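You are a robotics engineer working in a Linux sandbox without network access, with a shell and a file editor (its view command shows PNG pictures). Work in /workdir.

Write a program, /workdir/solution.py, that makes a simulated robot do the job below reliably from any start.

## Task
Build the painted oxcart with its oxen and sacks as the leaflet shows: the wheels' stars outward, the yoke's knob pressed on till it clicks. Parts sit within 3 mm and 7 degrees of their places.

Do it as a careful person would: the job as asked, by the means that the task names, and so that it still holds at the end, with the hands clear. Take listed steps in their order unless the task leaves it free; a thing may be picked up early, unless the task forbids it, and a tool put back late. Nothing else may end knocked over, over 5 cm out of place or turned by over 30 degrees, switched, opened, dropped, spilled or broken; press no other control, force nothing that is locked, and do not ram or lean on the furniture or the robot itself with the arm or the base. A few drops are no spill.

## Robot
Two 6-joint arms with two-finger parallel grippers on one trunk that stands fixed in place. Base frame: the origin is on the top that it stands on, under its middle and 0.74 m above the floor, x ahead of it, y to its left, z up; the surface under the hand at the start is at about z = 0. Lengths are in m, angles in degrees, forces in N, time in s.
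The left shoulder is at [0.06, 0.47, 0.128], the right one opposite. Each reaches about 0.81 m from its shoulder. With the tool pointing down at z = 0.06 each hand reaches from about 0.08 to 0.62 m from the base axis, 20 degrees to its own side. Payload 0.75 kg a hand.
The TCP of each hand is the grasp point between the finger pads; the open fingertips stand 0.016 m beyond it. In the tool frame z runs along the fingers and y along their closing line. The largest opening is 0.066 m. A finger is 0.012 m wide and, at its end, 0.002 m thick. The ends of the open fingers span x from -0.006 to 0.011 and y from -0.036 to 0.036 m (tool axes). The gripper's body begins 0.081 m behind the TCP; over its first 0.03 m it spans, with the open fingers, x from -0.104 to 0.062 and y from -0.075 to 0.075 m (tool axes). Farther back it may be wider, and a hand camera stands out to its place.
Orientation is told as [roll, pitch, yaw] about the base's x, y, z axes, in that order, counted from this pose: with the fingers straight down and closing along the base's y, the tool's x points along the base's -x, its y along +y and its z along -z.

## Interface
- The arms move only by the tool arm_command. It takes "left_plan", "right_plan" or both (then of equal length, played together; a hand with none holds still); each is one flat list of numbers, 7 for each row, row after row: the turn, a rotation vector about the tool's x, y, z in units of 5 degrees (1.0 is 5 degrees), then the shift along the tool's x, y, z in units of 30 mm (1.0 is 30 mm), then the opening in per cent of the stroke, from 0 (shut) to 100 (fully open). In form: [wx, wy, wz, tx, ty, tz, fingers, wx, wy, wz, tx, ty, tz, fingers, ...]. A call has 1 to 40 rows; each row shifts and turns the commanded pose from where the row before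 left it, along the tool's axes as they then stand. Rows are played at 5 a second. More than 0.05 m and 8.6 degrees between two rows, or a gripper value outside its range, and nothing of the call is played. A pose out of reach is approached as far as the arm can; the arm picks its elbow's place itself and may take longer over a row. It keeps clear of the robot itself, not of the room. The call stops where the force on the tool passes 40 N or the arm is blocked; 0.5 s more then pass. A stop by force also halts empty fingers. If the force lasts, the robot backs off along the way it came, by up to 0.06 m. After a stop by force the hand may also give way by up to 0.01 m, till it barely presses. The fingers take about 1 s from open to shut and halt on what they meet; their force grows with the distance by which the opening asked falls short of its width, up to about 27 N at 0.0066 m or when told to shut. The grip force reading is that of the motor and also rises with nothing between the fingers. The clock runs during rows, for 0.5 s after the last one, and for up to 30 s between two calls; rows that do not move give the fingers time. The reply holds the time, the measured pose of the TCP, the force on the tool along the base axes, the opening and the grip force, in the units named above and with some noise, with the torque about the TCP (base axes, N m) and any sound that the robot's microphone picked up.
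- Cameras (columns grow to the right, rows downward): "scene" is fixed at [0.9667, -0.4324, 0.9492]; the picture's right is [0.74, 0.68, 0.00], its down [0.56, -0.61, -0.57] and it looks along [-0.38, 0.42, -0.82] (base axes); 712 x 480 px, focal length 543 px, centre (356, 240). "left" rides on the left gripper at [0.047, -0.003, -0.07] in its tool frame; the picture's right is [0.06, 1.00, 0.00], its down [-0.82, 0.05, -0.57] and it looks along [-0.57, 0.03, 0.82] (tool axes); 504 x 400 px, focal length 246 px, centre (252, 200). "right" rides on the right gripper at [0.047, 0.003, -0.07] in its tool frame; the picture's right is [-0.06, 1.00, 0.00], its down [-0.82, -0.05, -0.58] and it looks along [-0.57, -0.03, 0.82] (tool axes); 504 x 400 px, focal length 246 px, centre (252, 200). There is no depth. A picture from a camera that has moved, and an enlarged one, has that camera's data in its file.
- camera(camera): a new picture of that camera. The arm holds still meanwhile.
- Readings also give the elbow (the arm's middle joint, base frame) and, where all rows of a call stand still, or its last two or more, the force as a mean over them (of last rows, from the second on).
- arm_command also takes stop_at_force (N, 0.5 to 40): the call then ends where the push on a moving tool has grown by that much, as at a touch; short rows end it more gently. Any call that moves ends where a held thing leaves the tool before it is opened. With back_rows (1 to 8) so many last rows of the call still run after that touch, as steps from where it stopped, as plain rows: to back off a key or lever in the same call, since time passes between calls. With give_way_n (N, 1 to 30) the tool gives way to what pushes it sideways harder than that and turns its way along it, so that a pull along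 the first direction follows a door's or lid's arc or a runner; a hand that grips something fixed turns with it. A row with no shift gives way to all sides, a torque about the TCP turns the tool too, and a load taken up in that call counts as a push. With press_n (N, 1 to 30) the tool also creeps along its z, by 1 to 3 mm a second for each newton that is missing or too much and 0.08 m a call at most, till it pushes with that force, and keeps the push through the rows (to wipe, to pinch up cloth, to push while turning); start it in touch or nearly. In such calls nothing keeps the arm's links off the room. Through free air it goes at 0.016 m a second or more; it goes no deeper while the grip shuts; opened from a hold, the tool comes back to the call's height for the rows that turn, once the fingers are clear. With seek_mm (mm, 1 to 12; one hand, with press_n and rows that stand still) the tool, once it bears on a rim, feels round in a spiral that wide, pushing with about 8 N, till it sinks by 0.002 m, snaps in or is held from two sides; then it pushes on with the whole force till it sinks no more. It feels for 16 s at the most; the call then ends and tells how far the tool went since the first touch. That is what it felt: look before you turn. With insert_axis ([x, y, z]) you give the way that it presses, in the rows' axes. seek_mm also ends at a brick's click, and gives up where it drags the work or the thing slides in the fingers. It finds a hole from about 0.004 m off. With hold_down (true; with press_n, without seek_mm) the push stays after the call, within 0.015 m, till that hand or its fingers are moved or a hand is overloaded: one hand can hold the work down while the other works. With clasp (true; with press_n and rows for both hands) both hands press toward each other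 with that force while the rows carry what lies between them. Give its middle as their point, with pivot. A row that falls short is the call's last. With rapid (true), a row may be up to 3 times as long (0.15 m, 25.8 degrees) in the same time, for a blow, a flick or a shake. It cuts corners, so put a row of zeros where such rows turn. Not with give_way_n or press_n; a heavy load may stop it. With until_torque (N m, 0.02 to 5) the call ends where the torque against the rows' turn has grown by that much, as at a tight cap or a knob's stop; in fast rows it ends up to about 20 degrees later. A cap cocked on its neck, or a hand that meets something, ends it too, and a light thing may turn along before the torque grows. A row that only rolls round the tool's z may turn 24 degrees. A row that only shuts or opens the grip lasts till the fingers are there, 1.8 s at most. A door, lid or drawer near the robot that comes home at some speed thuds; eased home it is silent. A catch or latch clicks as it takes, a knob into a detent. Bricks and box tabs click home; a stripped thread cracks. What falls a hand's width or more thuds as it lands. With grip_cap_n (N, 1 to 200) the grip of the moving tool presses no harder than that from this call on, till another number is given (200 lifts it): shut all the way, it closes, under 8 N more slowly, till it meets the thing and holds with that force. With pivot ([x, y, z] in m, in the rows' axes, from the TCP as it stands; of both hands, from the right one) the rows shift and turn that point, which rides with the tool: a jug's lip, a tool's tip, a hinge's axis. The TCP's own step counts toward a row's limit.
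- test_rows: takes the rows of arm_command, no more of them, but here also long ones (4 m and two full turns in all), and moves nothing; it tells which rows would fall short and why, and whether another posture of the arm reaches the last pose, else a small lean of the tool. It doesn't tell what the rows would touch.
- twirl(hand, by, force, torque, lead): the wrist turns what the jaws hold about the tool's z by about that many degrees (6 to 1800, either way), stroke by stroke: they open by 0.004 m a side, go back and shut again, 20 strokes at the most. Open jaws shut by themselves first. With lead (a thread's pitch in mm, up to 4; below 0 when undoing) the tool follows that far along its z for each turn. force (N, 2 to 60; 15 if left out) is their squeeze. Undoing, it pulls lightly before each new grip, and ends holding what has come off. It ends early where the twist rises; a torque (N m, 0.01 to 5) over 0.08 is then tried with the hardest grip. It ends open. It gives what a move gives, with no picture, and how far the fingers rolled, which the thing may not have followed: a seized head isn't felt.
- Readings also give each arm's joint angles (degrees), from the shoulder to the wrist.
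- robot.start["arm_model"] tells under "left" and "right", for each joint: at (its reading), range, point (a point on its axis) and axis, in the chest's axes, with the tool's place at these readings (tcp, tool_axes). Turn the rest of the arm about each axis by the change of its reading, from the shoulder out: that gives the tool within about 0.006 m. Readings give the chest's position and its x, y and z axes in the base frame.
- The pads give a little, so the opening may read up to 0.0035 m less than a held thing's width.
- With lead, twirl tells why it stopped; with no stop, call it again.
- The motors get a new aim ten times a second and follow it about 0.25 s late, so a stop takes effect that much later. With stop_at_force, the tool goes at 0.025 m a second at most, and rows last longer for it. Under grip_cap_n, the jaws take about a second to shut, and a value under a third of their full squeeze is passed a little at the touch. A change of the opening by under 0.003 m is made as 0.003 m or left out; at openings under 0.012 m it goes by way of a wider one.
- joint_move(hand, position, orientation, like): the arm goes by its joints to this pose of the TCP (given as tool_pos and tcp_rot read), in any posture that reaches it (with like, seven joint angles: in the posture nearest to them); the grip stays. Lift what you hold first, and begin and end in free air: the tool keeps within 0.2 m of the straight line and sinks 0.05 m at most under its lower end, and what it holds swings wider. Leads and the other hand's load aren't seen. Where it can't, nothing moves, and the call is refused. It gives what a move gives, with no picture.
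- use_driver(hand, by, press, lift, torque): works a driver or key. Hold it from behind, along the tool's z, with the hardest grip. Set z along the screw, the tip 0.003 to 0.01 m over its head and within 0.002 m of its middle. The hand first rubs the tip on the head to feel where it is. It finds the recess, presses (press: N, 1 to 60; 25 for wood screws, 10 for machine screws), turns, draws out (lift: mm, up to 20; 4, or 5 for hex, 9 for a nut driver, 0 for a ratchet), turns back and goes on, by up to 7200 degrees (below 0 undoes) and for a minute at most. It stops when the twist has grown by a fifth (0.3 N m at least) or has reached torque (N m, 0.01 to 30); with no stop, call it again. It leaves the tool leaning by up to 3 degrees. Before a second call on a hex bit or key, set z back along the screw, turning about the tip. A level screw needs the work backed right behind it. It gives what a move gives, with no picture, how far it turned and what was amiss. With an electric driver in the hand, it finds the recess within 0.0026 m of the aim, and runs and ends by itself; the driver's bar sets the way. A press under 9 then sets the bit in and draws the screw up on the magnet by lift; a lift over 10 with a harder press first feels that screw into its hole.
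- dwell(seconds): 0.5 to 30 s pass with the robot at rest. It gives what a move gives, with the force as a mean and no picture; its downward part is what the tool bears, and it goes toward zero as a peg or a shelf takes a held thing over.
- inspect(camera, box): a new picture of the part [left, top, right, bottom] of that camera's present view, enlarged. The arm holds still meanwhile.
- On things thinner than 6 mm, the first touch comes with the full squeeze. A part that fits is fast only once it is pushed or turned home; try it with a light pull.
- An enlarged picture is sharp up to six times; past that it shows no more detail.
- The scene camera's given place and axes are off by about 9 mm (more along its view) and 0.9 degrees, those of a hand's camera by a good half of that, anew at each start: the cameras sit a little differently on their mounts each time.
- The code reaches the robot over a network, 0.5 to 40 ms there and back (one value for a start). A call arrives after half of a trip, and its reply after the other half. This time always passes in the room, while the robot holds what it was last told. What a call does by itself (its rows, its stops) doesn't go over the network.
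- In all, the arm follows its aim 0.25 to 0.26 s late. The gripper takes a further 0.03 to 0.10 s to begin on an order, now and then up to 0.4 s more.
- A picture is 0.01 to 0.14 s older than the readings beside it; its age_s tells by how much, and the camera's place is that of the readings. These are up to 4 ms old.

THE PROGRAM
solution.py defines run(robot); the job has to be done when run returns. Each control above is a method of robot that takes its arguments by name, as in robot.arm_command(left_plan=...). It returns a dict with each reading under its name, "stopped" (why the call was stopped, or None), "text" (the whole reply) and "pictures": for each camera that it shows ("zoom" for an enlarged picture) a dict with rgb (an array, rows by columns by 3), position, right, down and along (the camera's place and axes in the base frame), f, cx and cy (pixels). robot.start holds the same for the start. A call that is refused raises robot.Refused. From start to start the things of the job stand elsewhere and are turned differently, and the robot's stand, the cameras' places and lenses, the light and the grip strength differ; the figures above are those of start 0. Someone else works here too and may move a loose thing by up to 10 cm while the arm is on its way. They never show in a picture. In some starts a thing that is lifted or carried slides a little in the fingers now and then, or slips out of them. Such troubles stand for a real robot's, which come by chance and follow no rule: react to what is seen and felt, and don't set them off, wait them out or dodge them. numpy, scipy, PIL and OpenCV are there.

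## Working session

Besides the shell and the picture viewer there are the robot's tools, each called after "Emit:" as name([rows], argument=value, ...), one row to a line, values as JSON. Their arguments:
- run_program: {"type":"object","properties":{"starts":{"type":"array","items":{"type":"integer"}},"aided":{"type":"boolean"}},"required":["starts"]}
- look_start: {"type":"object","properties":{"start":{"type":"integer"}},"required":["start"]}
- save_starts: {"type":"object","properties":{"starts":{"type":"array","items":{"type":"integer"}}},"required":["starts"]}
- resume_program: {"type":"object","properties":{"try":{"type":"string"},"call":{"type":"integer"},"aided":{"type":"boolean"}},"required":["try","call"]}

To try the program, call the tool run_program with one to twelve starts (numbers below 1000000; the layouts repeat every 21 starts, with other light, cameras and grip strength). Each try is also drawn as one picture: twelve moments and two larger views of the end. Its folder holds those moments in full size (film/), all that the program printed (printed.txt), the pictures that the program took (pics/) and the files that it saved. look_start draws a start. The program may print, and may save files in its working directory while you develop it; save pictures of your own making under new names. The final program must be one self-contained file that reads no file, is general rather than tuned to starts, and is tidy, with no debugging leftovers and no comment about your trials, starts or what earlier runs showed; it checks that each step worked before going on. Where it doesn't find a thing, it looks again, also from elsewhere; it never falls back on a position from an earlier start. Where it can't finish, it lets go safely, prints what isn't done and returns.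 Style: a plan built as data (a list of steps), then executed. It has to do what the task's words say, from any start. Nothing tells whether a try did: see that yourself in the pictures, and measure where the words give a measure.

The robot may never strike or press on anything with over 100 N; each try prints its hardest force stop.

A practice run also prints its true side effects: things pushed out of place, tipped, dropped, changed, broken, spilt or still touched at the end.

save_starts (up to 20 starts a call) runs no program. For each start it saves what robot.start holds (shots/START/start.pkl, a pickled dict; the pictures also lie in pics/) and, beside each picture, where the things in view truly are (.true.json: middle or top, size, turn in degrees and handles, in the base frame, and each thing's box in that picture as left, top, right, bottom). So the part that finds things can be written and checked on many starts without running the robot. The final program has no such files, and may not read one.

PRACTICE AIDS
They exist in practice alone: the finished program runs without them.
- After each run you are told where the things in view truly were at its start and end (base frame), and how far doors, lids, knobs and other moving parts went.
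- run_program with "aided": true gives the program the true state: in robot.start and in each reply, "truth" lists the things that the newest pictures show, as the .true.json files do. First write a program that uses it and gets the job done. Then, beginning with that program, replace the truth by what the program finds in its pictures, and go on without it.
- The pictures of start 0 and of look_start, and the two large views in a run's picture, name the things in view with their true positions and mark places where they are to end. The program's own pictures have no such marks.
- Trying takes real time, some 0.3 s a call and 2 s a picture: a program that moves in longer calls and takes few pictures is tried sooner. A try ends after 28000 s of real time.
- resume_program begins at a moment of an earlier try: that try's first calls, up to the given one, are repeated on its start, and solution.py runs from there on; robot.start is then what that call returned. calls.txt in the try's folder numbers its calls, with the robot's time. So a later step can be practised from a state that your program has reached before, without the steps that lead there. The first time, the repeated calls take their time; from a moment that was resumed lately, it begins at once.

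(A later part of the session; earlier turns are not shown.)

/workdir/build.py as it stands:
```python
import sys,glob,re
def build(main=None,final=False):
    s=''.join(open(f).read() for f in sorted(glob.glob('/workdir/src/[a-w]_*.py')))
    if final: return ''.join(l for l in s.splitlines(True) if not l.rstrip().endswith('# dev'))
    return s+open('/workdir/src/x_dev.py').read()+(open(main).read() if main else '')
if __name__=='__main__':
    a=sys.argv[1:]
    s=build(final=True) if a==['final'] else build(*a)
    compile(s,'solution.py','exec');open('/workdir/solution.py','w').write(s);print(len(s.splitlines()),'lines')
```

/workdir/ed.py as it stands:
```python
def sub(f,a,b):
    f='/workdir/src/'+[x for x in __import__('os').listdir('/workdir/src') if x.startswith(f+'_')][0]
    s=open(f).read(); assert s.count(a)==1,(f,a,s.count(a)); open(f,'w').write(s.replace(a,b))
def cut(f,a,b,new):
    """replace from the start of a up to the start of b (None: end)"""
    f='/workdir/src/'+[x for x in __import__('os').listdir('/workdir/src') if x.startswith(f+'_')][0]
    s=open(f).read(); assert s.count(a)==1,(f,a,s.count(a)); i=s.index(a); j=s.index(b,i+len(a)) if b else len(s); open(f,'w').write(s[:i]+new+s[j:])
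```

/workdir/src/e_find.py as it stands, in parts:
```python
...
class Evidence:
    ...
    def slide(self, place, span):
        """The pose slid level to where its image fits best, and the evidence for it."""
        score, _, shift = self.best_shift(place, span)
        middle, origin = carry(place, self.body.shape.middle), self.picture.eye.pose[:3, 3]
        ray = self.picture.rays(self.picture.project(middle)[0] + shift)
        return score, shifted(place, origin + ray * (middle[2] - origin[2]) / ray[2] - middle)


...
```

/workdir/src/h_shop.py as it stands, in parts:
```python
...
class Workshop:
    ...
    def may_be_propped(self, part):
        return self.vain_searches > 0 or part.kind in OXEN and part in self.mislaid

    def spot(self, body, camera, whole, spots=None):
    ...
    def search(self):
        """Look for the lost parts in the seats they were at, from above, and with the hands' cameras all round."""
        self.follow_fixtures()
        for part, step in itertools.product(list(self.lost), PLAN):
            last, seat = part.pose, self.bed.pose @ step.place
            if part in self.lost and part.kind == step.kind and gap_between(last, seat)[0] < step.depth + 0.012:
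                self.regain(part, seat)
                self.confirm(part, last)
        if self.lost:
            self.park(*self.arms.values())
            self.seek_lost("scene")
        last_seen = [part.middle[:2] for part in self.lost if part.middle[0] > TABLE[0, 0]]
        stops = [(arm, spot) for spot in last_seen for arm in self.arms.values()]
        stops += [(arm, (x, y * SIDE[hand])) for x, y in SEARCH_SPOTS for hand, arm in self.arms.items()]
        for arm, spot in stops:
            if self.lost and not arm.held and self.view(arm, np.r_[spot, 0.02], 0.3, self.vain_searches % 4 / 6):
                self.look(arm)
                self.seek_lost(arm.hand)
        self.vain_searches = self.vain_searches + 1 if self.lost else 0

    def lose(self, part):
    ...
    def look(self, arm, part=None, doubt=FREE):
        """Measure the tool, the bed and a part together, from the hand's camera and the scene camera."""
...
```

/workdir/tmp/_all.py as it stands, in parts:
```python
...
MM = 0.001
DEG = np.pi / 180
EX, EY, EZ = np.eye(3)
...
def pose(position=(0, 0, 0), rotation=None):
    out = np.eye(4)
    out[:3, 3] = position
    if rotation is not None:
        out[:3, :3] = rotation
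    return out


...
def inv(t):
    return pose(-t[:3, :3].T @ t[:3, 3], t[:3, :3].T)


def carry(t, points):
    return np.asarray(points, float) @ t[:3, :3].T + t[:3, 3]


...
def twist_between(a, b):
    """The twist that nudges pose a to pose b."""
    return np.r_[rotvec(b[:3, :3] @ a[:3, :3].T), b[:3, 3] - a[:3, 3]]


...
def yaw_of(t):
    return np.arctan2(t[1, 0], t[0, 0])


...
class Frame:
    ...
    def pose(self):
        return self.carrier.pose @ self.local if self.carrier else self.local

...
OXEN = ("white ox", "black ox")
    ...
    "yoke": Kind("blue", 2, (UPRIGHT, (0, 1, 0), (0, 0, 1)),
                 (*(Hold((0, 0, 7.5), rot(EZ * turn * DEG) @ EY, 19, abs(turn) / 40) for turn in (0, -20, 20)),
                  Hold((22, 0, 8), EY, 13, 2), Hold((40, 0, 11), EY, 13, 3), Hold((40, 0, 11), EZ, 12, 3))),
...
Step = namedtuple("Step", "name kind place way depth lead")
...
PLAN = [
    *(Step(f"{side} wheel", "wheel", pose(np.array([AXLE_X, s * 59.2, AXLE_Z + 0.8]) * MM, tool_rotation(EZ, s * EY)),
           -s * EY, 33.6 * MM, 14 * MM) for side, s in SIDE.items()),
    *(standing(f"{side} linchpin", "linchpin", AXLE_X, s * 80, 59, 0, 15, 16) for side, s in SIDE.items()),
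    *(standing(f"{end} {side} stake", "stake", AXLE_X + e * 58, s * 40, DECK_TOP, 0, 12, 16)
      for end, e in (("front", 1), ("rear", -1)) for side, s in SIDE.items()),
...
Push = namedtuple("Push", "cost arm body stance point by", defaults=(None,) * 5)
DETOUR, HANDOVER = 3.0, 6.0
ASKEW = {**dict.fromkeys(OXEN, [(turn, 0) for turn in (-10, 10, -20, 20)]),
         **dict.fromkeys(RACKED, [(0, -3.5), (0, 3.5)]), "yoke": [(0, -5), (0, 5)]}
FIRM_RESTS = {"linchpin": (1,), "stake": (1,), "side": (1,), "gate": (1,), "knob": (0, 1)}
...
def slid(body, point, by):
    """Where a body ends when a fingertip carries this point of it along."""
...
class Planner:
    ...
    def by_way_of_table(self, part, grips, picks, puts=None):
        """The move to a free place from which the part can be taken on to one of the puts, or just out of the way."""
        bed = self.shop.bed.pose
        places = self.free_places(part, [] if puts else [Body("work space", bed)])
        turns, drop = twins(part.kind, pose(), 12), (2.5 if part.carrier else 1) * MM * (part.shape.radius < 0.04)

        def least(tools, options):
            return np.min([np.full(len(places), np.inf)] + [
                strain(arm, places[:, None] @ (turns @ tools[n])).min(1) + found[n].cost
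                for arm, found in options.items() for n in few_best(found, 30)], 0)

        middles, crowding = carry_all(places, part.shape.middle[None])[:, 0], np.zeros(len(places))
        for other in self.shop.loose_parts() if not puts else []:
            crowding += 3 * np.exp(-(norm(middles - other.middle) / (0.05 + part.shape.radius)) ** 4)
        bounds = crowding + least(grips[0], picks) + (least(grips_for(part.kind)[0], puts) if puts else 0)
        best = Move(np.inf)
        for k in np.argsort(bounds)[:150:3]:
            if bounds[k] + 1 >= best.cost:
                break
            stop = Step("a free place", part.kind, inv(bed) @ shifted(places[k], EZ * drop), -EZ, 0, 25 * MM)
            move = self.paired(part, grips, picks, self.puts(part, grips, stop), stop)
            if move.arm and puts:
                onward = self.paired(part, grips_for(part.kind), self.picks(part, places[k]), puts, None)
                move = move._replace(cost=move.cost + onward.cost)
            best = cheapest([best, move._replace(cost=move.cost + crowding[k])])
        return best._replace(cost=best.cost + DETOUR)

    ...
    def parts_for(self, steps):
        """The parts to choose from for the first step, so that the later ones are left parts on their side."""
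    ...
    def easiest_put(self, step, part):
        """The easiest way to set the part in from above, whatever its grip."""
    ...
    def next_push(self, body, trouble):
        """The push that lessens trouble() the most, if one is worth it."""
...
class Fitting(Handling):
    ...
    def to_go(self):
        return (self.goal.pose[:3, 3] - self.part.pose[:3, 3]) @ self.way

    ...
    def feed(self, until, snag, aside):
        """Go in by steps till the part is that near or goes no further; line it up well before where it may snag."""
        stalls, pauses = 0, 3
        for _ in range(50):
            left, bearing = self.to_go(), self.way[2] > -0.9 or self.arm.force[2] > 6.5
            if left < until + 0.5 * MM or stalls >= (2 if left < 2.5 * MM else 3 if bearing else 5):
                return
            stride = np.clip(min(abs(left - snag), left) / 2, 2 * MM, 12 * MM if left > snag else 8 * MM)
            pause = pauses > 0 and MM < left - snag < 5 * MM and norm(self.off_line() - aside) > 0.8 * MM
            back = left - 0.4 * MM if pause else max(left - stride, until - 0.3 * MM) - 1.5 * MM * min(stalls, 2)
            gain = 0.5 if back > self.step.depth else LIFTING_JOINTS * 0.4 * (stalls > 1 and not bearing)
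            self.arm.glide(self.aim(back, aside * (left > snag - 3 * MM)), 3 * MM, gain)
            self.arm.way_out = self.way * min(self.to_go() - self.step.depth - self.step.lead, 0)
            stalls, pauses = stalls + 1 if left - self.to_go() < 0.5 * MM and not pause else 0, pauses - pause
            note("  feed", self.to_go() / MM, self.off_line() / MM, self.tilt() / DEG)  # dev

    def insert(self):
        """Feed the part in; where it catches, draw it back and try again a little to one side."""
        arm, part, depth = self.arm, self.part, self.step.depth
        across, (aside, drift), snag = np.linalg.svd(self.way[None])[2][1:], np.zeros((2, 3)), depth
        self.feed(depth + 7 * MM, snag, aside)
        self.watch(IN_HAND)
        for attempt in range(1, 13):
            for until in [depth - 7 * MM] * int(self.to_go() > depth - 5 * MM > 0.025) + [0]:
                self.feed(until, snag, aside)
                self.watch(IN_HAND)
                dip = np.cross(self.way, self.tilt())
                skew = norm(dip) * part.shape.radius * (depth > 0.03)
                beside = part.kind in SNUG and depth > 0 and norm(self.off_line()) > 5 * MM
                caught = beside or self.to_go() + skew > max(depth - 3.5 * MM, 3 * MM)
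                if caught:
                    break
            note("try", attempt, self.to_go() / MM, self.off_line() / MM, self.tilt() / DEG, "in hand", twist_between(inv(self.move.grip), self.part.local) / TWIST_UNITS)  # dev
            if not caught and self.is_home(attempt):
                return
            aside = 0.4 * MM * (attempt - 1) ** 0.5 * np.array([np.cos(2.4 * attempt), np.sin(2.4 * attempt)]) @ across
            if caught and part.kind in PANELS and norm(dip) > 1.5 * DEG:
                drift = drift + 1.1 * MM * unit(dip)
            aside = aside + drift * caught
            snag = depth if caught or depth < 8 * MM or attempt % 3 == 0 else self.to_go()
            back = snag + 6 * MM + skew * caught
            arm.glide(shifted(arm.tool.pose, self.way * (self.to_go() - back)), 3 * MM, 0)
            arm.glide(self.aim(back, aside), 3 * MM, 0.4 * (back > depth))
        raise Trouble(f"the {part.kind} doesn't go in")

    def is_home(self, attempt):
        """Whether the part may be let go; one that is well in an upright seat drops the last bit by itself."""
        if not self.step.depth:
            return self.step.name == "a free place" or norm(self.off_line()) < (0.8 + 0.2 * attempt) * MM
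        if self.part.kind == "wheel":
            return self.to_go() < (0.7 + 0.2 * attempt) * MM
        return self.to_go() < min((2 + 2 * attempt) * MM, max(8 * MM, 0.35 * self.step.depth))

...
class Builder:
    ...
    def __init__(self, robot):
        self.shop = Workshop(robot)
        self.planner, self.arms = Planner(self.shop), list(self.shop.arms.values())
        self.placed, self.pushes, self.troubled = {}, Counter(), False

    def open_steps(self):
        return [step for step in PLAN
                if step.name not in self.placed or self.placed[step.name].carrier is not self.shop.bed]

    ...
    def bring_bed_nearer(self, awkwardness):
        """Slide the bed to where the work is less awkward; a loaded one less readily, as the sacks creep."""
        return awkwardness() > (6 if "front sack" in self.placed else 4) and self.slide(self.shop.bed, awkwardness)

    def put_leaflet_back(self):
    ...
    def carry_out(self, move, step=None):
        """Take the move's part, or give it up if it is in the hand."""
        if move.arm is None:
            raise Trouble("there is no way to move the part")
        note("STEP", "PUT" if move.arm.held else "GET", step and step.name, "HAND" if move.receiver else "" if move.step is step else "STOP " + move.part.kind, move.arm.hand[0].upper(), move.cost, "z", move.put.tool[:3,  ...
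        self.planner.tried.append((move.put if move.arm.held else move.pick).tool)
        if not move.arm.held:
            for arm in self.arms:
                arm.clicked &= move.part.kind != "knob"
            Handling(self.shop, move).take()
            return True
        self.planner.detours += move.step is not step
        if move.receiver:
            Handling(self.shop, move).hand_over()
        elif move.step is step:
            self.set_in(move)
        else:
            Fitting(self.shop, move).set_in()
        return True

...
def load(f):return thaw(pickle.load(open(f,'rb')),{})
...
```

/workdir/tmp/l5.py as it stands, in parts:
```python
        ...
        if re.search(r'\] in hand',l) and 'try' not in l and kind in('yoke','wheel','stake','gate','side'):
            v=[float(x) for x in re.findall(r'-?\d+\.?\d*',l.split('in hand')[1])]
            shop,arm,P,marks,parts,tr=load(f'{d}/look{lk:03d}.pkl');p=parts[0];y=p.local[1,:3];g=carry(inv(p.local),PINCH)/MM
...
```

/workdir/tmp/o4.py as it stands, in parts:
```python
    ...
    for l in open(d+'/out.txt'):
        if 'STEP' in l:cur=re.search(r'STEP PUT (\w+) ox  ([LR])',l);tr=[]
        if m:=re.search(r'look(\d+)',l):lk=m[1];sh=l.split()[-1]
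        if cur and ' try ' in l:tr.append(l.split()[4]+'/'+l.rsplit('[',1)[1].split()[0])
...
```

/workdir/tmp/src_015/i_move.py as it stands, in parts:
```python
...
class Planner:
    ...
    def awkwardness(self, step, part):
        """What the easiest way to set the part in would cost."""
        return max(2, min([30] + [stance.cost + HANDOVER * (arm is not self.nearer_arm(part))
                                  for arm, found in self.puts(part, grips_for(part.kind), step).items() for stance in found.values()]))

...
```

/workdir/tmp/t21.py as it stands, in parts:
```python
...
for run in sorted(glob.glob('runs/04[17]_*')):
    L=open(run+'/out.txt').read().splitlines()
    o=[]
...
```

```bash
cd /workdir; cat > tmp/ed14.py <<'E'
from ed import *
sub('h','''        return self.vain_searches > 0 or part.kind in OXEN and part in self.mislaid
''','''        return self.vain_searches > 0 or part.kind in OXEN and part.kind in dict(self.false_finds)
''')
sub('h','''        self.vain_searches = self.vain_searches + 1 if self.lost else 0
''','''        self.vain_searches, self.false_finds = self.vain_searches + 1 if self.lost else 0, []
''')
sub('c','for turn in (0, -20, 20))','for turn in (0, -13, 13))')
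E
PYTHONPATH=. python3 tmp/ed14.py; grep -n "false_finds" src/*.py | cut -c1-140
cat > tmp/o5.py <<'E'
from L import *
import re
num=lambda s:np.array([float(x) for x in re.findall(r'-?\d+\.?\d*',s)])
for d in sorted(glob.glob('runs/0[34][1789]_*')):
    if '037' in d or '031' in d: continue
    cur=None
    for l in open(d+'/out.txt'):
        if 'STEP' in l:cur=re.search(r'STEP PUT (\w+) ox  ([LR])',l);sl=[];n=0
        if not cur:continue
        if m:=re.search(r'look(\d+)',l):lk=m[1]
        if ' feed ' in l and not sl:f0=num(l.split('feed')[1])
        if ' slide ' in l:sl.append(num(l.split('slide')[1]))
        if ' try ' in l:
            t=num(l.split('try')[1]);tl=lk;s=sl;sl=[];n+=1
        if 'left at' in l or '! lost' in l and n:
            r=num(l.split('left at')[1]) if 'left at' in l else np.ones(6)*99
            shop,arm,P,marks,parts,tr=load(f'{d}/look{int(tl):03d}.pkl');ox=parts[0]
            st=[x for x in PLAN if x.kind==ox.kind][0];fs=inv(shop.bed.pose@st.place)@ox.pose;tw=t[-3:]
            c=carry(fs,(tw*[41,14,0]-16*EX)*MM)/MM-(tw*[41,14,0]-16*EX);a=twist_between(pose(),fs)[:3]/DEG
            B=shop.bed.pose[:3,:3]
            bad=max(abs(r[:2]))>3.2
            print('BAD' if bad else '   ',d[6:].replace('_start',':'),cur[1][0],n,'tw',int(tw[0]),'corner %.1f %.1f z%.1f'%(c[0]*tw[0],c[1]*tw[1],c[2]),'rpy %.1f %.1f %.1f'%(abs(a[0]),a[1],a[2]*tw[0]*tw[1]),'z',*['%.1f'%x[0] for x in s],'lag',*['%.1f'%(-(x[1:4]@B)[1]*tw[1]) for x in s],'=>',*r[:2].round().astype(int) if bad else '');n=0
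E
./py tmp/o5.py | sort
```

```text
src/h_shop.py:25:        self.homes, self.false_finds, self.vain_searches = {}, [], 0
src/h_shop.py:82:        return self.vain_searches > 0 or part.kind in OXEN and part.kind in dict(self.false_finds)
src/h_shop.py:92:                for kind, middle in self.false_finds)
src/h_shop.py:185:        self.vain_searches, self.false_finds = self.vain_searches + 1 if self.lost else 0, []
src/h_shop.py:194:        self.false_finds.append((part.kind, part.middle))
    38:23 b 1 tw 1 corner 2.0 0.5 z2.0 rpy 14.4 3.4 -0.2 z 2.3 2.5 2.5 lag -1.0 -0.7 0.8 =>
    38:23 w 1 tw 1 corner -0.2 -0.9 z0.4 rpy 12.5 -0.1 0.3 z 3.3 0.5 2.9 lag 1.1 1.7 1.3 =>
    38:25 b 1 tw -1 corner 0.2 0.1 z0.6 rpy 12.8 -3.8 0.4 z 1.8 2.6 2.9 lag 0.1 0.4 1.2 =>
    38:25 w 1 tw 1 corner -0.1 -1.6 z0.6 rpy 14.6 3.8 0.6 z 2.1 1.1 1.0 lag 1.3 1.4 2.9 =>
    38:27 b 1 tw -1 corner -1.1 1.4 z0.1 rpy 10.0 -1.4 0.7 z 4.7 4.5 5.5 lag 0.1 0.5 1.8 =>
    38:27 w 2 tw 1 corner 0.5 -2.4 z0.7 rpy 15.1 3.2 -0.0 z 3.5 3.6 4.1 lag -0.1 0.2 2.9 =>
    38:35 b 1 tw -1 corner 0.2 -0.6 z2.0 rpy 9.0 -3.9 0.5 z 3.5 3.3 3.2 lag 0.0 0.5 1.8 =>
    38:35 w 1 tw -1 corner 0.4 0.4 z0.7 rpy 8.3 -5.1 -0.3 z 4.2 3.7 3.4 lag 3.1 2.0 1.2 =>
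    38:37 b 1 tw 1 corner 0.1 -1.1 z0.5 rpy 15.0 3.9 0.3 z 0.7 0.5 0.6 lag 1.2 1.1 1.9 =>
    38:37 w 1 tw 1 corner 1.5 0.8 z1.6 rpy 11.9 2.5 -0.3 z 4.5 6.6 0.8 lag -3.6 5.4 0.4 =>
    38:38 b 1 tw 1 corner 0.4 -0.2 z1.0 rpy 11.9 3.7 -0.0 z 2.7 2.8 2.6 lag 1.9 1.8 0.8 =>
    38:38 w 1 tw 1 corner 0.3 -1.5 z1.4 rpy 14.1 3.5 0.0 z 2.9 2.0 1.9 lag -0.6 1.3 2.6 =>
    38:40 b 1 tw 1 corner 0.9 -1.6 z1.2 rpy 11.5 3.4 0.3 z 5.4 4.9 1.6 lag 1.4 1.8 2.6 =>
    38:40 w 1 tw 1 corner 1.6 1.0 z2.2 rpy 13.2 1.7 0.4 z 3.2 3.1 3.1 lag 2.9 4.8 1.3 =>
    38:41 b 1 tw -1 corner -0.8 -0.3 z0.4 rpy 14.9 -5.9 0.1 z 1.0 1.8 2.6 lag -0.3 0.2 1.1 =>
    38:41 w 1 tw 1 corner -0.3 -1.8 z0.6 rpy 14.5 3.7 -0.0 z 1.8 3.9 3.2 lag -0.3 1.0 2.5 =>
    38:45 b 1 tw 1 corner 1.2 0.1 z1.3 rpy 14.5 3.7 0.3 z 4.2 5.1 5.0 lag 1.7 2.1 3.1 =>
    38:45 w 1 tw 1 corner 0.7 -1.6 z1.2 rpy 11.9 3.8 -0.1 z 3.5 4.8 4.8 lag 0.3 1.1 2.5 =>
    38:47 b 1 tw 1 corner -0.4 1.2 z1.6 rpy 8.8 3.3 0.9 z 4.2 3.6 2.5 lag 0.7 1.0 0.8 =>
    38:47 w 1 tw 1 corner -0.2 -1.0 z0.9 rpy 9.3 3.4 0.4 z 3.4 2.6 2.5 lag -0.6 0.8 2.3 =>
    38:50 b 1 tw 1 corner -0.5 -1.7 z0.0 rpy 10.3 2.9 0.1 z 2.2 2.0 1.5 lag 1.8 2.0 2.6 =>
    38:50 w 1 tw -1 corner 1.0 0.3 z1.0 rpy 9.1 -3.8 0.2 z 2.5 2.1 2.5 lag 1.9 2.2 1.2 =>
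    39:42 b 1 tw -1 corner 1.1 -0.6 z1.0 rpy 14.6 -3.6 -0.1 z -0.8 -0.3 0.1 lag -0.3 0.7 2.0 =>
    39:42 w 1 tw 1 corner 0.2 -3.0 z0.4 rpy 14.4 2.6 -0.1 z 1.7 2.2 2.2 lag 1.5 3.4 4.7 =>
    39:43 b 1 tw -1 corner 0.8 -0.8 z0.3 rpy 12.3 -4.3 -0.3 z 1.7 2.7 3.2 lag -0.7 0.5 1.4 =>
    39:43 w 1 tw 1 corner 1.9 -0.4 z2.8 rpy 11.4 3.8 0.3 z 2.7 2.5 2.7 lag 0.6 -0.1 1.8 =>
    39:49 w 1 tw 1 corner 0.8 -2.6 z1.4 rpy 14.2 2.6 -0.2 z 6.6 1.3 3.9 lag 1.7 1.7 2.6 =>
    39:51 w 1 tw 1 corner 0.6 -1.4 z1.2 rpy 13.9 3.7 0.3 z 2.5 2.8 2.8 lag -0.4 1.4 2.8 =>
    39:52 b 1 tw 1 corner 0.3 -0.4 z0.5 rpy 11.6 4.5 -0.1 z 3.1 3.7 3.2 lag 1.8 -0.3 1.2 =>
    39:52 w 1 tw 1 corner 0.2 -1.2 z2.8 rpy 9.1 3.5 -0.1 z 2.7 3.4 2.9 lag -1.0 1.0 2.6 =>
    39:53 b 1 tw 1 corner 1.1 -1.8 z0.2 rpy 14.6 3.4 0.4 z 5.4 0.8 4.0 lag -0.3 1.7 2.8 =>
    39:53 w 1 tw -1 corner 0.3 0.4 z0.6 rpy 14.6 -5.2 -0.1 z 3.0 3.1 5.1 lag -0.1 0.0 0.9 =>
    39:54 b 1 tw 1 corner 0.3 -0.1 z0.7 rpy 11.7 3.7 0.2 z 1.8 1.4 1.3 lag -0.3 0.3 1.6 =>
    39:54 w 1 tw 1 corner 0.3 -1.7 z1.5 rpy 15.0 1.9 -0.1 z 4.1 4.0 0.5 lag 0.5 1.5 2.4 =>
    39:57 b 1 tw -1 corner -0.0 -0.5 z-0.9 rpy 14.5 -4.8 1.0 z 1.3 5.3 5.9 lag -1.1 2.9 3.9 =>
    39:57 w 1 tw 1 corner -0.1 -1.0 z0.7 rpy 12.3 3.7 -0.0 z 2.4 3.3 3.7 lag -0.6 1.1 2.3 =>
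    39:60 b 1 tw 1 corner 2.0 0.7 z1.4 rpy 14.2 3.8 0.3 z 3.9 1.7 1.6 lag 0.1 -0.3 1.3 =>
    39:60 w 1 tw 1 corner -0.1 -1.1 z0.7 rpy 14.0 3.8 0.2 z 2.0 1.1 0.8 lag 1.1 2.0 2.9 =>
    39:66 b 1 tw -1 corner -0.5 0.5 z2.3 rpy 15.2 -4.2 0.4 z 2.0 3.2 4.4 lag 1.4 -0.0 0.2 =>
    39:66 w 1 tw -1 corner -0.1 -1.8 z1.2 rpy 15.6 -0.3 1.3 z 3.9 5.5 5.8 lag 1.5 1.5 2.7 =>
    39:74 b 1 tw -1 corner 0.7 -1.3 z-0.5 rpy 14.8 -3.8 0.1 z 0.2 -0.7 -0.1 lag 1.2 1.2 1.8 =>
    39:74 w 1 tw 1 corner -0.7 -1.0 z0.6 rpy 15.0 5.3 0.0 z 0.7 1.4 16.2 lag -1.2 0.9 -1.8 =>
    39:76 b 1 tw -1 corner 0.3 -0.8 z-1.4 rpy 9.2 -4.5 -0.1 z 3.2 2.0 1.6 lag -0.1 0.3 1.4 =>
    39:76 w 1 tw -1 corner -0.2 -0.9 z0.1 rpy 9.5 -4.2 -0.1 z 1.0 0.3 0.6 lag 0.2 1.2 2.2 =>
    41:100 b 1 tw -1 corner 0.2 -1.1 z0.0 rpy 15.1 -5.1 0.1 z 2.7 3.0 3.3 lag -0.3 -0.4 0.9 =>
    41:100 w 1 tw 1 corner 0.7 -0.0 z2.0 rpy 9.3 3.6 0.5 z 3.1 4.4 2.0 lag -0.4 1.3 1.9 =>
    41:103 b 1 tw -1 corner -1.8 1.0 z1.1 rpy 9.3 -3.9 0.7 z 2.4 3.5 4.9 lag -0.1 0.8 -0.4 =>
    41:103 w 1 tw 1 corner -0.0 -1.8 z0.5 rpy 15.3 3.5 0.2 z 2.2 5.3 3.5 lag 1.2 0.3 2.1 =>
    41:104 b 2 tw 1 corner 0.0 -0.8 z0.8 rpy 14.7 3.8 0.4 z 3.1 3.0 0.8 lag -0.0 1.8 2.4 =>
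    41:104 w 1 tw 1 corner 1.2 0.3 z2.6 rpy 14.0 3.2 0.2 z 2.9 2.5 2.6 lag 0.6 2.7 2.0 =>
    41:108 b 2 tw -1 corner -1.1 0.6 z1.9 rpy 12.2 -5.2 0.2 z 3.3 3.2 5.4 lag -1.4 0.5 1.6 =>
    41:108 w 1 tw 1 corner -0.1 -1.9 z1.2 rpy 14.2 4.3 -0.2 z 1.9 1.4 1.1 lag 1.9 1.5 2.4 =>
    41:110 b 2 tw -1 corner 0.5 -0.5 z-0.1 rpy 9.3 -4.1 0.1 z 1.3 1.8 2.0 lag 0.1 0.5 2.2 =>
    41:110 w 1 tw -1 corner 2.6 0.5 z0.5 rpy 9.3 -2.5 -0.3 z 1.9 2.0 2.0 lag 0.4 0.4 1.0 =>
    41:112 b 1 tw 1 corner 0.3 -0.2 z0.8 rpy 14.3 4.1 -0.0 z 2.4 4.4 1.6 lag 0.1 2.1 1.9 =>
    41:112 w 1 tw 1 corner 0.4 -1.4 z1.1 rpy 9.2 3.2 -0.1 z 2.5 2.0 1.4 lag 1.2 2.1 2.6 =>
    41:114 b 1 tw -1 corner -0.6 -0.1 z0.5 rpy 14.7 -3.7 0.7 z 2.2 2.6 3.0 lag 1.2 -0.3 0.3 =>
    41:114 w 1 tw -1 corner -0.1 -1.2 z1.2 rpy 14.7 -4.6 0.0 z 1.6 1.1 1.5 lag 0.3 1.0 1.9 =>
    41:116 b 1 tw -1 corner 0.8 -0.7 z1.1 rpy 15.1 -5.3 -0.2 z 2.2 2.1 2.7 lag 0.9 0.8 1.7 =>
    41:116 w 1 tw -1 corner -0.4 -2.6 z0.8 rpy 16.2 -5.9 0.0 z 1.1 2.4 3.0 lag 0.0 1.2 2.0 =>
    41:118 b 1 tw -1 corner 2.4 1.2 z2.3 rpy 9.4 -3.5 -0.5 z 1.4 0.8 1.3 lag 1.6 2.4 2.3 =>
    41:118 w 1 tw -1 corner 0.7 -0.5 z0.1 rpy 8.8 -4.4 0.3 z 2.9 2.4 2.0 lag -0.5 0.5 2.1 =>
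    41:119 b 1 tw -1 corner 0.9 -1.6 z2.0 rpy 9.3 -3.4 -0.4 z 3.4 3.3 4.0 lag 1.4 1.6 2.9 =>
    41:119 w 1 tw 1 corner -1.2 0.2 z0.9 rpy 9.5 3.1 0.9 z 2.1 2.0 2.1 lag 0.9 2.0 3.5 =>
    41:120 b 1 tw 1 corner 2.2 -0.6 z0.9 rpy 15.0 3.5 0.3 z 1.1 3.6 2.6 lag -1.1 0.1 1.4 =>
    41:120 w 1 tw -1 corner -0.6 -1.2 z0.9 rpy 15.2 -4.0 -0.2 z 1.5 4.1 5.5 lag -0.5 0.2 1.0 =>
    47:126 b 1 tw -1 corner 0.7 -0.6 z1.1 rpy 14.8 -4.0 -0.3 z 2.6 3.6 4.4 lag 0.4 0.6 0.7 =>
    47:126 w 1 tw 1 corner 0.8 0.5 z1.1 rpy 12.0 4.3 0.4 z 2.2 2.1 2.1 lag 0.4 1.5 1.2 =>
    47:127 b 1 tw 1 corner 3.8 1.1 z2.4 rpy 13.9 3.3 -0.1 z 3.3 3.2 3.4 lag 1.1 1.2 1.0 =>
    47:127 w 1 tw 1 corner 1.2 -1.6 z1.4 rpy 9.3 2.8 0.0 z 1.9 2.1 2.3 lag -0.4 1.5 2.9 =>
    47:128 b 1 tw 1 corner 1.5 0.3 z0.9 rpy 14.4 3.6 0.3 z 2.4 2.7 2.8 lag 1.7 1.5 2.4 =>
    47:128 w 1 tw 1 corner 0.9 -1.0 z1.5 rpy 9.2 3.6 0.2 z 3.4 0.4 1.6 lag 0.5 1.6 2.6 =>
    47:130 b 1 tw 1 corner 0.3 -1.2 z0.2 rpy 14.7 3.8 0.3 z 1.9 2.1 2.4 lag -0.1 1.9 3.5 =>
    47:130 w 1 tw -1 corner 0.4 -1.1 z1.2 rpy 11.3 -4.0 0.3 z 0.9 1.6 2.9 lag 0.3 2.1 1.5 =>
    47:132 b 1 tw 1 corner 0.4 -0.4 z-0.2 rpy 12.1 4.8 0.1 z 5.0 0.8 5.0 lag 1.5 0.7 2.5 =>
    47:132 w 1 tw 1 corner -0.1 -2.7 z1.0 rpy 15.7 1.1 -0.0 z 3.6 1.0 2.9 lag 0.4 2.3 2.9 =>
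    47:134 b 1 tw -1 corner 0.6 -0.7 z-0.9 rpy 10.0 -4.2 0.0 z 2.5 2.2 2.4 lag 0.7 0.3 1.4 =>
    47:134 w 2 tw 1 corner -0.5 -0.6 z1.5 rpy 9.5 2.7 0.7 z 1.3 1.2 1.1 lag -0.6 1.4 2.8 =>
    47:135 b 2 tw -1 corner -0.6 0.9 z1.5 rpy 13.5 -4.4 0.5 z 1.1 1.6 2.6 lag 1.0 1.0 1.6 =>
    47:135 w 2 tw 1 corner 0.6 0.4 z2.3 rpy 12.9 2.5 0.9 z 2.4 5.5 5.7 lag 0.3 -0.1 1.8 =>
    47:136 b 2 tw -1 corner 0.2 -0.1 z1.6 rpy 14.9 -4.2 0.2 z 1.4 1.0 1.8 lag 0.5 -1.3 0.8 =>
    47:136 w 1 tw 1 corner 1.6 1.6 z1.7 rpy 8.9 3.3 0.1 z 2.6 2.5 3.3 lag 2.9 4.8 0.7 =>
    47:141 b 1 tw 1 corner 0.8 -0.4 z1.1 rpy 12.4 3.4 -0.1 z 1.9 2.4 2.6 lag 0.5 -0.0 1.1 =>
    47:141 w 1 tw 1 corner 0.9 -1.7 z0.7 rpy 14.4 3.6 0.3 z 1.4 1.5 1.3 lag -0.2 1.8 2.9 =>
    47:143 b 1 tw 1 corner 0.7 -0.1 z0.4 rpy 11.9 4.4 -0.1 z 2.2 1.0 1.3 lag -0.5 0.1 1.3 =>
    47:143 w 1 tw 1 corner -0.4 -2.5 z1.4 rpy 14.7 3.6 0.1 z 3.7 3.2 3.1 lag 1.0 2.1 3.7 =>
    47:144 b 1 tw -1 corner 0.5 0.0 z0.8 rpy 14.3 -4.5 0.6 z 3.3 2.6 3.6 lag 1.3 0.6 1.6 =>
    47:144 w 1 tw 1 corner 0.7 1.0 z0.5 rpy 8.9 3.6 0.2 z 3.8 2.5 1.1 lag 0.9 0.8 0.9 =>
BAD 38:25 w 1 tw 1 corner 0.2 -3.0 z2.4 rpy 14.5 3.3 -0.0 z 2.5 2.4 2.3 lag 0.1 2.3 3.7 => 12 1
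BAD 38:35 w 1 tw 1 corner -0.1 -0.8 z2.7 rpy 9.4 2.1 0.5 z 2.2 1.9 1.9 lag 0.6 0.5 3.0 => 11 -3
BAD 38:41 b 1 tw -1 corner -0.6 -0.7 z-0.1 rpy 15.2 -0.7 0.7 z 3.2 4.0 4.6 lag 0.8 0.6 0.9 => -12 0
BAD 39:49 b 1 tw 1 corner -1.0 0.2 z0.6 rpy 11.8 4.1 0.3 z 3.0 1.0 3.7 lag 1.9 3.3 1.6 => 0 4
BAD 39:51 b 1 tw 1 corner -1.7 -0.6 z0.9 rpy 14.1 3.8 0.0 z 0.8 0.9 1.0 lag -1.6 0.3 1.6 => 0 4
BAD 39:53 w 1 tw -1 corner -1.2 0.7 z1.6 rpy 14.6 -4.7 0.1 z 1.7 1.3 2.3 lag -0.2 -0.8 0.5 => 11 0
BAD 39:53 w 1 tw 1 corner 2.3 0.0 z2.6 rpy 14.2 4.0 0.6 z 2.4 2.4 2.6 lag -1.3 2.0 0.0 => 11 -1
BAD 39:57 b 1 tw 1 corner 0.4 -0.0 z0.9 rpy 13.9 3.8 0.3 z 4.0 4.1 4.0 lag 0.9 0.7 1.7 => 99 99
BAD 39:74 b 1 tw -1 corner 0.9 -2.2 z-1.2 rpy 16.3 -5.2 -0.6 z 1.2 2.0 2.7 lag -1.1 0.2 1.1 => -12 0
BAD 39:74 w 1 tw -1 corner 0.6 -0.1 z9.6 rpy 13.7 6.5 2.2 z 4.2 5.3 7.3 lag -0.1 0.8 1.2 => 0 4
BAD 41:108 b 1 tw -1 corner -1.2 0.6 z1.1 rpy 12.2 -5.6 -0.3 z 2.0 2.6 3.3 lag 0.1 -0.1 0.3 => -12 1
BAD 41:113 w 1 tw 1 corner -0.4 -0.0 z0.2 rpy 9.0 3.5 0.4 z 3.7 4.0 2.4 lag 1.4 3.1 2.9 => 99 99
BAD 47:130 w 1 tw 1 corner 1.0 -1.9 z1.4 rpy 11.8 3.5 -0.1 z 1.2 2.0 2.3 lag -0.0 1.9 3.2 => 12 0
BAD 47:138 w 1 tw -1 corner -0.9 -2.2 z1.0 rpy 16.5 -5.0 -0.3 z 2.5 2.8 4.0 lag 0.7 1.3 1.6 => 99 99
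BAD 47:138 w 1 tw -1 corner 0.6 -0.7 z3.4 rpy 12.2 -4.4 0.2 z 2.7 3.9 4.3 lag 0.4 0.7 1.8 => 12 0
BAD 47:138 w 1 tw 1 corner -0.9 -2.3 z1.0 rpy 14.7 4.1 1.2 z 2.1 1.4 1.3 lag -0.1 2.1 3.6 => 0 4
BAD 47:144 b 1 tw 1 corner 0.8 -0.8 z-0.7 rpy 14.6 3.8 0.3 z 3.6 1.1 3.2 lag 0.9 -0.1 0.7 => 99 99
BAD 47:144 w 1 tw -1 corner -0.2 0.2 z0.4 rpy 9.8 -4.2 0.1 z 3.2 3.2 3.8 lag 0.4 -0.1 0.8 => 12 -1
```

```bash
cd /workdir; W=170 ./G 47 126 1440 1530 | grep -v "catch up\|track " | head -70;  W=170 ./G 47 126 1714 1770 | grep -v "catch up\|track " | head -32; grep -E "^(1480|1490|1517|1518|1519|1728|1729|1730) " runs/047_start126/trace.txt | cut -c1-200
```

```text
[1444 1306] STEP GET white ox STOP white ox R 10.02 z [-0.64 -0. -0.77] x [-0.77 -0. 0.64]
[1448 1318] look140 right dtool [-0.09 0.33 0.02 -0.17 -0.77 -1.33] share 0.93 0.8 white ox 0.80/0.81
[1453 1321] look141 right dtool [ 0.1 0.06 -0.08 -0.25 -0.61 -0.2 ] share 0.93 0.75 white ox 0.76/0.82
[1456 1324] grasp miss [0.07 0.2 0.11] width 29.0 27.0
[1457 1325] lift [0.89 0.46 9.09] []
[1458 1326] lift [-0.01 0.7 14.61] []
[1459 1327] lift [-0.17 0.57 23.52] []
[1460 1328] lift [ 0.39 -1.59 34.65] []
[1463 1328] look142 right dtool [-0.16 0.05 -0.03 0. 0.31 -0.05] share 0.95 0.76 white ox 0.60/0.89
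[1463 1328] in hand [ 5.92 2.4 0.04 3.26 -5.91 7.09]
[1463 1328] STEP PUT white ox STOP white ox R 4.58 z [-0.61 0.03 -0.79] x [-0.79 0.05 0.61]
[1467 1340] look143 right dtool [-0.23 -0.07 -0.06 0.46 0.88 0.91] share 0.88 0.7 white ox 0.59/0.00
[1470 1344] feed 12.83 [-2.14 0.68 -0. ] [ 0.15 0.55 -0.05]
[1471 1346] feed 6.14 [-1.11 0.27 -0. ] [-0.02 0.15 -0.05]
[1474 1346] look144 right dtool [-0.24 0.17 0.14 0.2 0.13 0.71] share 0.74 0.7 white ox 0.60/0.00
[1475 1348] feed 4.67 [-0.13 -0.16 -0. ] [-0.17 -0.06 0.16]
[1476 1348] feed 4.66 [-0.13 0.02 -0. ] [ 0.06 -0.07 -0.14]
[1477 1349] feed 4.66 [-0.23 0.01 -0. ] [ 0.12 -0.07 -0.2 ]
[1478 1350] feed 4.53 [ 0.27 -0.66 -0. ] [ 0.1 -0.11 0.1 ]
[1481 1350] look145 right dtool [ 0.06 -0.09 -0.04 -0.14 -0.05 -0.13] share 0.76 0.69 white ox 0.59/0.00
[1481 1350] try 1 4.45 [ 0.17 -0.35 -0. ] [ 0.32 -0.12 0.06] in hand [-0.14 -1.74 -0.44 1.17 0.45 -1.32]
[1484 1354] feed 4.22 [-0.11 0.52 0. ] [0.2 0.11 0.1 ]
[1485 1355] feed 4.2 [-0.06 0.59 0. ] [0.19 0.02 0.18]
[1486 1356] feed 4.18 [0.07 0.48 0. ] [ 0.18 -0.09 0.18]
[1489 1356] look146 right dtool [-0.04 -0.06 -0. 0.24 0.01 0.1 ] share 0.74 0.7 white ox 0.57/0.00
[1489 1356] try 2 4.23 [0.38 0.82 0. ] [ 0.53 -0.15 0.16] in hand [-0.46 -1.71 -0.65 1.28 0.87 -1.24]
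[1492 1361] feed 4.48 [-0.07 -0.11 -0. ] [-0.07 0.05 -0.03]
[1493 1362] feed 4.25 [-0.1 -0.36 -0. ] [-0.02 -0.15 0. ]
[1494 1363] feed 4.1 [ 0.06 -0.84 -0. ] [-0.02 -0.34 -0.1 ]
[1497 1363] look147 right dtool [-0.04 0.03 0.08 -0.05 0.13 -0.03] share 0.8 0.71 white ox 0.58/0.00
[1497 1363] try 3 4.43 [-0.44 0.73 0. ] [ 1.22 -0.01 -0.71] in hand [-1.87 -1.33 -0.89 1.94 2.35 -1.21]
[1500 1367] feed 4.73 [-0.86 -0.07 -0. ] [-0.23 0.28 -0.01]
[1501 1368] feed 4.07 [ 0.01 -1.23 -0. ] [-0.26 0.08 0.19]
[1502 1369] feed 3.85 [ 0.34 -1.71 -0. ] [-0.13 -0.02 -0.04]
[1503 1370] feed 3.75 [ 0.63 -1.78 -0. ] [-0.12 -0.04 -0.14]
[1504 1371] feed 3.49 [ 0.02 -1.99 -0. ] [-0.21 -0.32 -0.08]
[1505 1372] feed 3.63 [ 1.41 -1.84 -0. ] [-0.15 -0.53 -0.06]
[1508 1372] look148 right dtool [ 0.06 -0.01 -0.07 -0.1 -0.23 -0.11] share 0.77 0.68 white ox 0.60/0.00
[1508 1372] try 4 4.5 [-0.94 1.5 0. ] [ 2.33 1.21 -2.55] in hand [-5.13 0.62 -0.45 4.46 5.58 -0.69]
[1511 1376] feed 3.6 [2.03 1.36 0. ] [ 0.12 -0.67 0.28]
[1512 1376] feed 4.02 [0.25 0.71 0. ] [ 0.12 -0.17 0.18]
[1513 1377] feed 4.04 [-0.08 0.69 0. ] [ 0.2 -0.07 0.2 ]
[1514 1378] feed 4.1 [-1.07 0.71 -0. ] [0.22 0.23 0.21]
[1515 1379] feed 3.97 [-0.64 0.28 -0. ] [0.28 0.12 0.16]
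[1516 1380] feed 3.31 [ 0.55 -1.54 -0. ] [ 0.2 -0.17 0.32]
[1517 1380] feed 3.31 [ 0.75 -1.74 -0. ] [-0.11 -0.24 0.47]
[1518 1381] feed 3.22 [ 0.44 -1.04 -0. ] [ 0.34 -0.18 -0.23]
[1519 1382] TEXT ['stops so far: 1, the hardest at 41 N', 'stopped in row 2 (right hand): the force on the tool passed its limit at 41 N (the readings are from after the 
[1519 1382] HEARD stopped in row 2 (right hand): the force on the tool passed its limit at 41 N (the readings are from after the stop); the commanded pose is now the meas
[1519 1382] TROUBLE the right arm was stopped: stopped in row 2 (right hand): the force on the tool passed its limit at 41 N (the readings are from after the stop); the c
[1520 1383] TEXT ['stops so far: 1, the hardest at 41 N']
[1526 1385] STEP PUT white ox STOP white ox R 6.13 z [-0.6 0.01 -0.8 ] x [-0.8 0.01 0.6 ]
[1530 1388] look149 right dtool [ 0.15 0.05 -0.01 -0.57 -0.01 -0.14] share 0.81 0.68 white ox 0.60/0.00
[1714 1534] STEP PUT white ox STOP white ox R 7.47 z [-0.58 0.02 -0.81] x [-0.81 -0.02 0.58]
[1718 1540] look166 right dtool [-0.02 -0. -0. -0.01 0.46 0.01] share 0.0 0.7 white ox 0.61/0.00
[1721 1545] feed 4.05 [-0.54 0.01 -0. ] [ 0.02 0.87 -0.41]
[1724 1545] look167 right dtool [-0.02 -0.01 -0.03 -0.3 0.04 0.2 ] share 0.0 0.69 white ox 0.61/0.00
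[1725 1547] feed 3.05 [0.74 0.09 0. ] [ 0.09 -0.38 -0.07]
[1726 1548] feed 3.52 [0.86 0.18 0. ] [ 0.09 -0.49 -0.06]
[1727 1549] feed 3.96 [0.75 0.19 0. ] [0.05 0.22 0.04]
[1728 1550] feed 3.99 [0.63 0.22 0. ] [ 0.04 0.33 -0.04]
[1729 1551] feed 3.75 [0.67 0.26 0. ] [-0.15 0.21 -0.18]
[1730 1552] TEXT ['stops so far: 4, the hardest at 44 N', 'stopped in row 2 (right hand): the force on the tool passed its limit at 44 N (the readings are from after the 
[1730 1552] HEARD stopped in row 2 (right hand): the force on the tool passed its limit at 44 N (the readings are from after the stop); the commanded pose is now the meas
[1730 1552] TROUBLE the right arm was stopped: stopped in row 2 (right hand): the force on the tool passed its limit at 44 N (the readings are from after the stop); the c
[1731 1553] TEXT ['stops so far: 4, the hardest at 44 N']
[1737 1554] STEP PUT white ox STOP white ox R 8.46 z [-0.3 -0.5 -0.81] x [-0.39 -0.71 0.58]
[1738 1562] ! journey miss 12.15 2.16 [-0.17 1.85 0.13 -0.7 0.04 -0.49] [ 0.13 -1.25 -0.62 0.02 1.11 0.25]
[1741 1562] look168 right dtool [-0.18 0.01 -0.09 0.47 -0.34 0.36] share 0.91 0.81 white ox 0.62/0.90
[1744 1568] feed 2.98 [-0.18 -2.51 -0. ] [-0.58 0.42 -0.29]
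[1747 1568] look169 right dtool [ 0.05 0.06 0.05 0.02 0.12 -0.18] share 0.91 0.81 white ox 0.62/0.91
[1748 1571] feed 3.04 [0.08 0.76 0. ] [ 0.12 -0.08 -0.01]
[1749 1572] feed 1.33 [0.96 0.09 0. ] [ 0.21 -0.12 -0.22]
[1750 1572] feed 1.33 [0.94 0. 0. ] [ 0.2 -0.13 -0.32]
[1751 1573] feed 1.33 [ 1.03 -0.06 0. ] [ 0.16 -0.19 -0.26]
[1752 1574] feed 1.33 [ 1.06 -0.07 0. ] [ 0.15 -0.19 -0.17]
[1753 1575] feed 1.34 [ 1.08 -0.09 0. ] [ 0.15 -0.19 -0.15]
[1756 1575] look170 right dtool [ 0.01 0.01 0.05 -0.12 0.34 -0.25] share 0.9 0.82 white ox 0.62/0.90
[1756 1575] try 1 1.08 [0.95 0.18 0. ] [ 0.29 -0.13 -0.12] in hand [-0.88 2.2 -0.35 -0.34 0.77 1.22]
[1764 1582] look171 right dtool [-0.11 0.14 -0.05 0.48 -0.58 0.83] share 0.84 0.84 white ox 0.86/0.91
[1764 1582] left at [ 0.33 -0.11 0.46 3.4 -1.59 1.55]
[1769 1582] STEP GET white ox R 1.33 z [ 0.29 0.22 -0.93] x [-0.96 0.1 -0.27]
1490 right [ 386.21 -445.18   75.21] [  1.15  27.36  -0.24   0.34 106.2    1.51] w 0.0276 33.2 F [-1.0, -0.8, -6.7] b [ 0.34  0.04 -0.05  0.33  0.72  0.21]  
1517 right [ 386.32 -446.22   70.73] [  3.33  26.57   1.2   -3.6  103.71   2.33] w 0.0272 33.3 F [7.1, -1.3, 34.4] b [ 0.4  -0.66 -0.11  0.2   1.08  0.03]  
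1518 right [ 386.14 -446.34   70.66] [  2.97  26.59   1.19  -3.02 103.75   2.42] w 0.0272 33.0 F [7.5, 0.1, 36.7] b [ 0.42 -0.74 -0.14  0.09  1.12 -0.06]  
1519 right [ 386.53 -446.24   70.05] [  3.14  26.64   1.2   -3.29 103.59   2.42] w 0.0272 32.5 F [3.7, 0.1, 2.6] b [ 0.42 -0.74 -0.14  0.09  1.12 -0.06] stopped in row 2 (right hand): the force on the
1728 right [ 325.96 -425.19   68.31] [ 4.53 16.56 17.44  1.39 96.33 -0.22] w 0.0272 33.1 F [6.1, 0.3, 27.3] b [ 0.15 -1.67 -0.29  0.13  0.61  0.24]  
1729 right [ 325.87 -424.98   68.13] [ 4.61 16.49 17.53  1.35 96.18  0.06] w 0.0272 33.0 F [11.9, -0.4, 37.5] b [ 0.14 -1.62 -0.46  0.15  0.84  0.25]  
1730 right [ 325.09 -424.96   68.38] [ 4.63 16.21 17.82  1.33 95.97  0.15] w 0.0272 32.8 F [-8.1, -1.4, -0.7] b [ 0.16 -1.64 -0.64  0.15  1.1   0.34] stopped in row 2 (right hand): the force on the to
```

```bash
cd /workdir; cat > tmp/ed15.py <<'E'
from ed import *
sub('k','''        """Slide the bed to where the work is less awkward; a loaded one less readily, as the sacks creep."""
        return awkwardness() > (6 if "front sack" in self.placed else 4) and self.slide(self.shop.bed, awkwardness)
''','''        """Slide the bed to where the work is less awkward: more readily after detours, less with sacks, which creep."""
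        return (awkwardness() > (6 if "front sack" in self.placed else 4)
                and self.slide(self.shop.bed, lambda: awkwardness() * min(1 + self.planner.detours / 2, 4)))
''')
sub('j','''                caught = beside or self.to_go() + skew > max(depth - 3.5 * MM, 3 * MM)
''','''                near = min(1 + 2 * attempt, 9) if self.step.name == FREE_PLACE else 3
                caught = beside or self.to_go() + skew > max(depth - 3.5 * MM, near * MM)
''')
sub('j','''self.step.name == "a free place" or''','''self.step.name == FREE_PLACE or''')
sub('i','''Step("a free place", ''','''Step(FREE_PLACE, ''')
sub('i','''DETOUR, HANDOVER = 3.0, 6.0
''','''DETOUR, HANDOVER = 3.0, 6.0
FREE_PLACE = "a free place"
''')
sub('j','''            if left < until + 0.5 * MM or stalls >= (2 if left < 2.5 * MM else 3 if bearing else 5):
''','''            patience = 1 if self.arm.force[2] > 26 else 2 if left < 2.5 * MM else 3 if bearing else 5
            if left < until + 0.5 * MM or stalls >= patience:
''')
E
PYTHONPATH=. python3 tmp/ed15.py; cat > tmp/t23.py <<'E'
from L import *
shop,b=load(sys.argv[1]);P=b.planner;s=b.open_steps()[0];parts=P.parts_for(b.open_steps());p=parts[0]
now=shop.bed.pose
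for k in (1,1.5,2.5,4):
    shop.bed.pose=now
    for i in range(3):
        c=P.easiest_put(s,p).cost
        if c<6:break
        u=P.next_push(shop.bed,lambda:k*P.easiest_put(s,p).cost)
        print(k,round(c,1),u and (u.arm.hand,u.point/MM,u.by/MM,round(u.cost,1)))
        if not u:break
        shop.bed.pose=slid(shop.bed,u.point,u.by)
    print(' end',P.easiest_put(s,p).cost,shop.bed.pose[:2,3]/MM,yaw_of(shop.bed.pose)/DEG)
E
time ./py tmp/t23.py runs/047_start135/at1816.pkl
```

```text
 end 5.798370985139585 [488.21 -32.59] 1.169696499600116
 end 5.798370985139585 [488.21 -32.59] 1.169696499600116
 end 5.798370985139585 [488.21 -32.59] 1.169696499600116
 end 5.798370985139585 [488.21 -32.59] 1.169696499600116
real	0m1.065s
user	0m0.992s
sys	0m0.072s
```

```bash
cd /workdir; cat > tmp/ed16.py <<'E'
from ed import *
sub('k','''        self.placed, self.pushes, self.troubled = {}, Counter(), False
''','''        self.placed, self.pushes, self.meant, self.troubled = {}, Counter(), [], False
''')
sub('k','''        if not move.arm.held:
            for arm in self.arms:
''','''        meant, self.meant = self.meant, [move.put.tool] * (move.step is step and not move.arm.held)
        if not move.arm.held:
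            for arm in self.arms:
''')
sub('k','''        self.planner.detours += move.step is not step
''','''        if move.step is not step:
            self.planner.detours += 1
            self.planner.tried += meant
''')
E
PYTHONPATH=. python3 tmp/ed16.py; sed -i 's/if c<6:break/if c<4:break/' tmp/t23.py; ./py tmp/t23.py runs/047_start135/at1816.pkl; cat tmp/r2.py; cat tmp/all.sh; nproc
```

```text
1 5.8 None
 end 5.798370985139585 [488.21 -32.59] 1.169696499600116
1.5 5.8 None
 end 5.798370985139585 [488.21 -32.59] 1.169696499600116
2.5 5.8 ('right', array([-142.,  -88.,   10.]), array([-1.22, 59.99, -0.03]), np.float64(12.9))
2.5 4.8 None
 end 4.7598090103014 [502.68  -1.73] -10.208010526115734
4 5.8 ('right', array([-142.,  -88.,   10.]), array([-1.22, 59.99, -0.03]), np.float64(20.0))
4 4.8 None
 end 4.7598090103014 [502.68  -1.73] -10.208010526115734
def run(robot):
    shop,b=resumed(robot,'/workdir/runs/017_start4/at2002.pkl')
    DEV['from']=12
    for a in b.arms:a.clicked=False
    b.build()
    print([s.name for s in b.open_steps()])
    print(''.join(l[:90].rstrip()+'\n' for l in open('out.txt') if 'touch' not in l)[-2500:])
cd /workdir; (./py $1 0 1 2 3 4 5 6 7 8 9 > tmp/o1.txt 2>&1 & ./py $1 10 11 12 13 14 15 16 17 19 > tmp/o2.txt 2>&1; wait; cat tmp/o1.txt tmp/o2.txt)
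2
```

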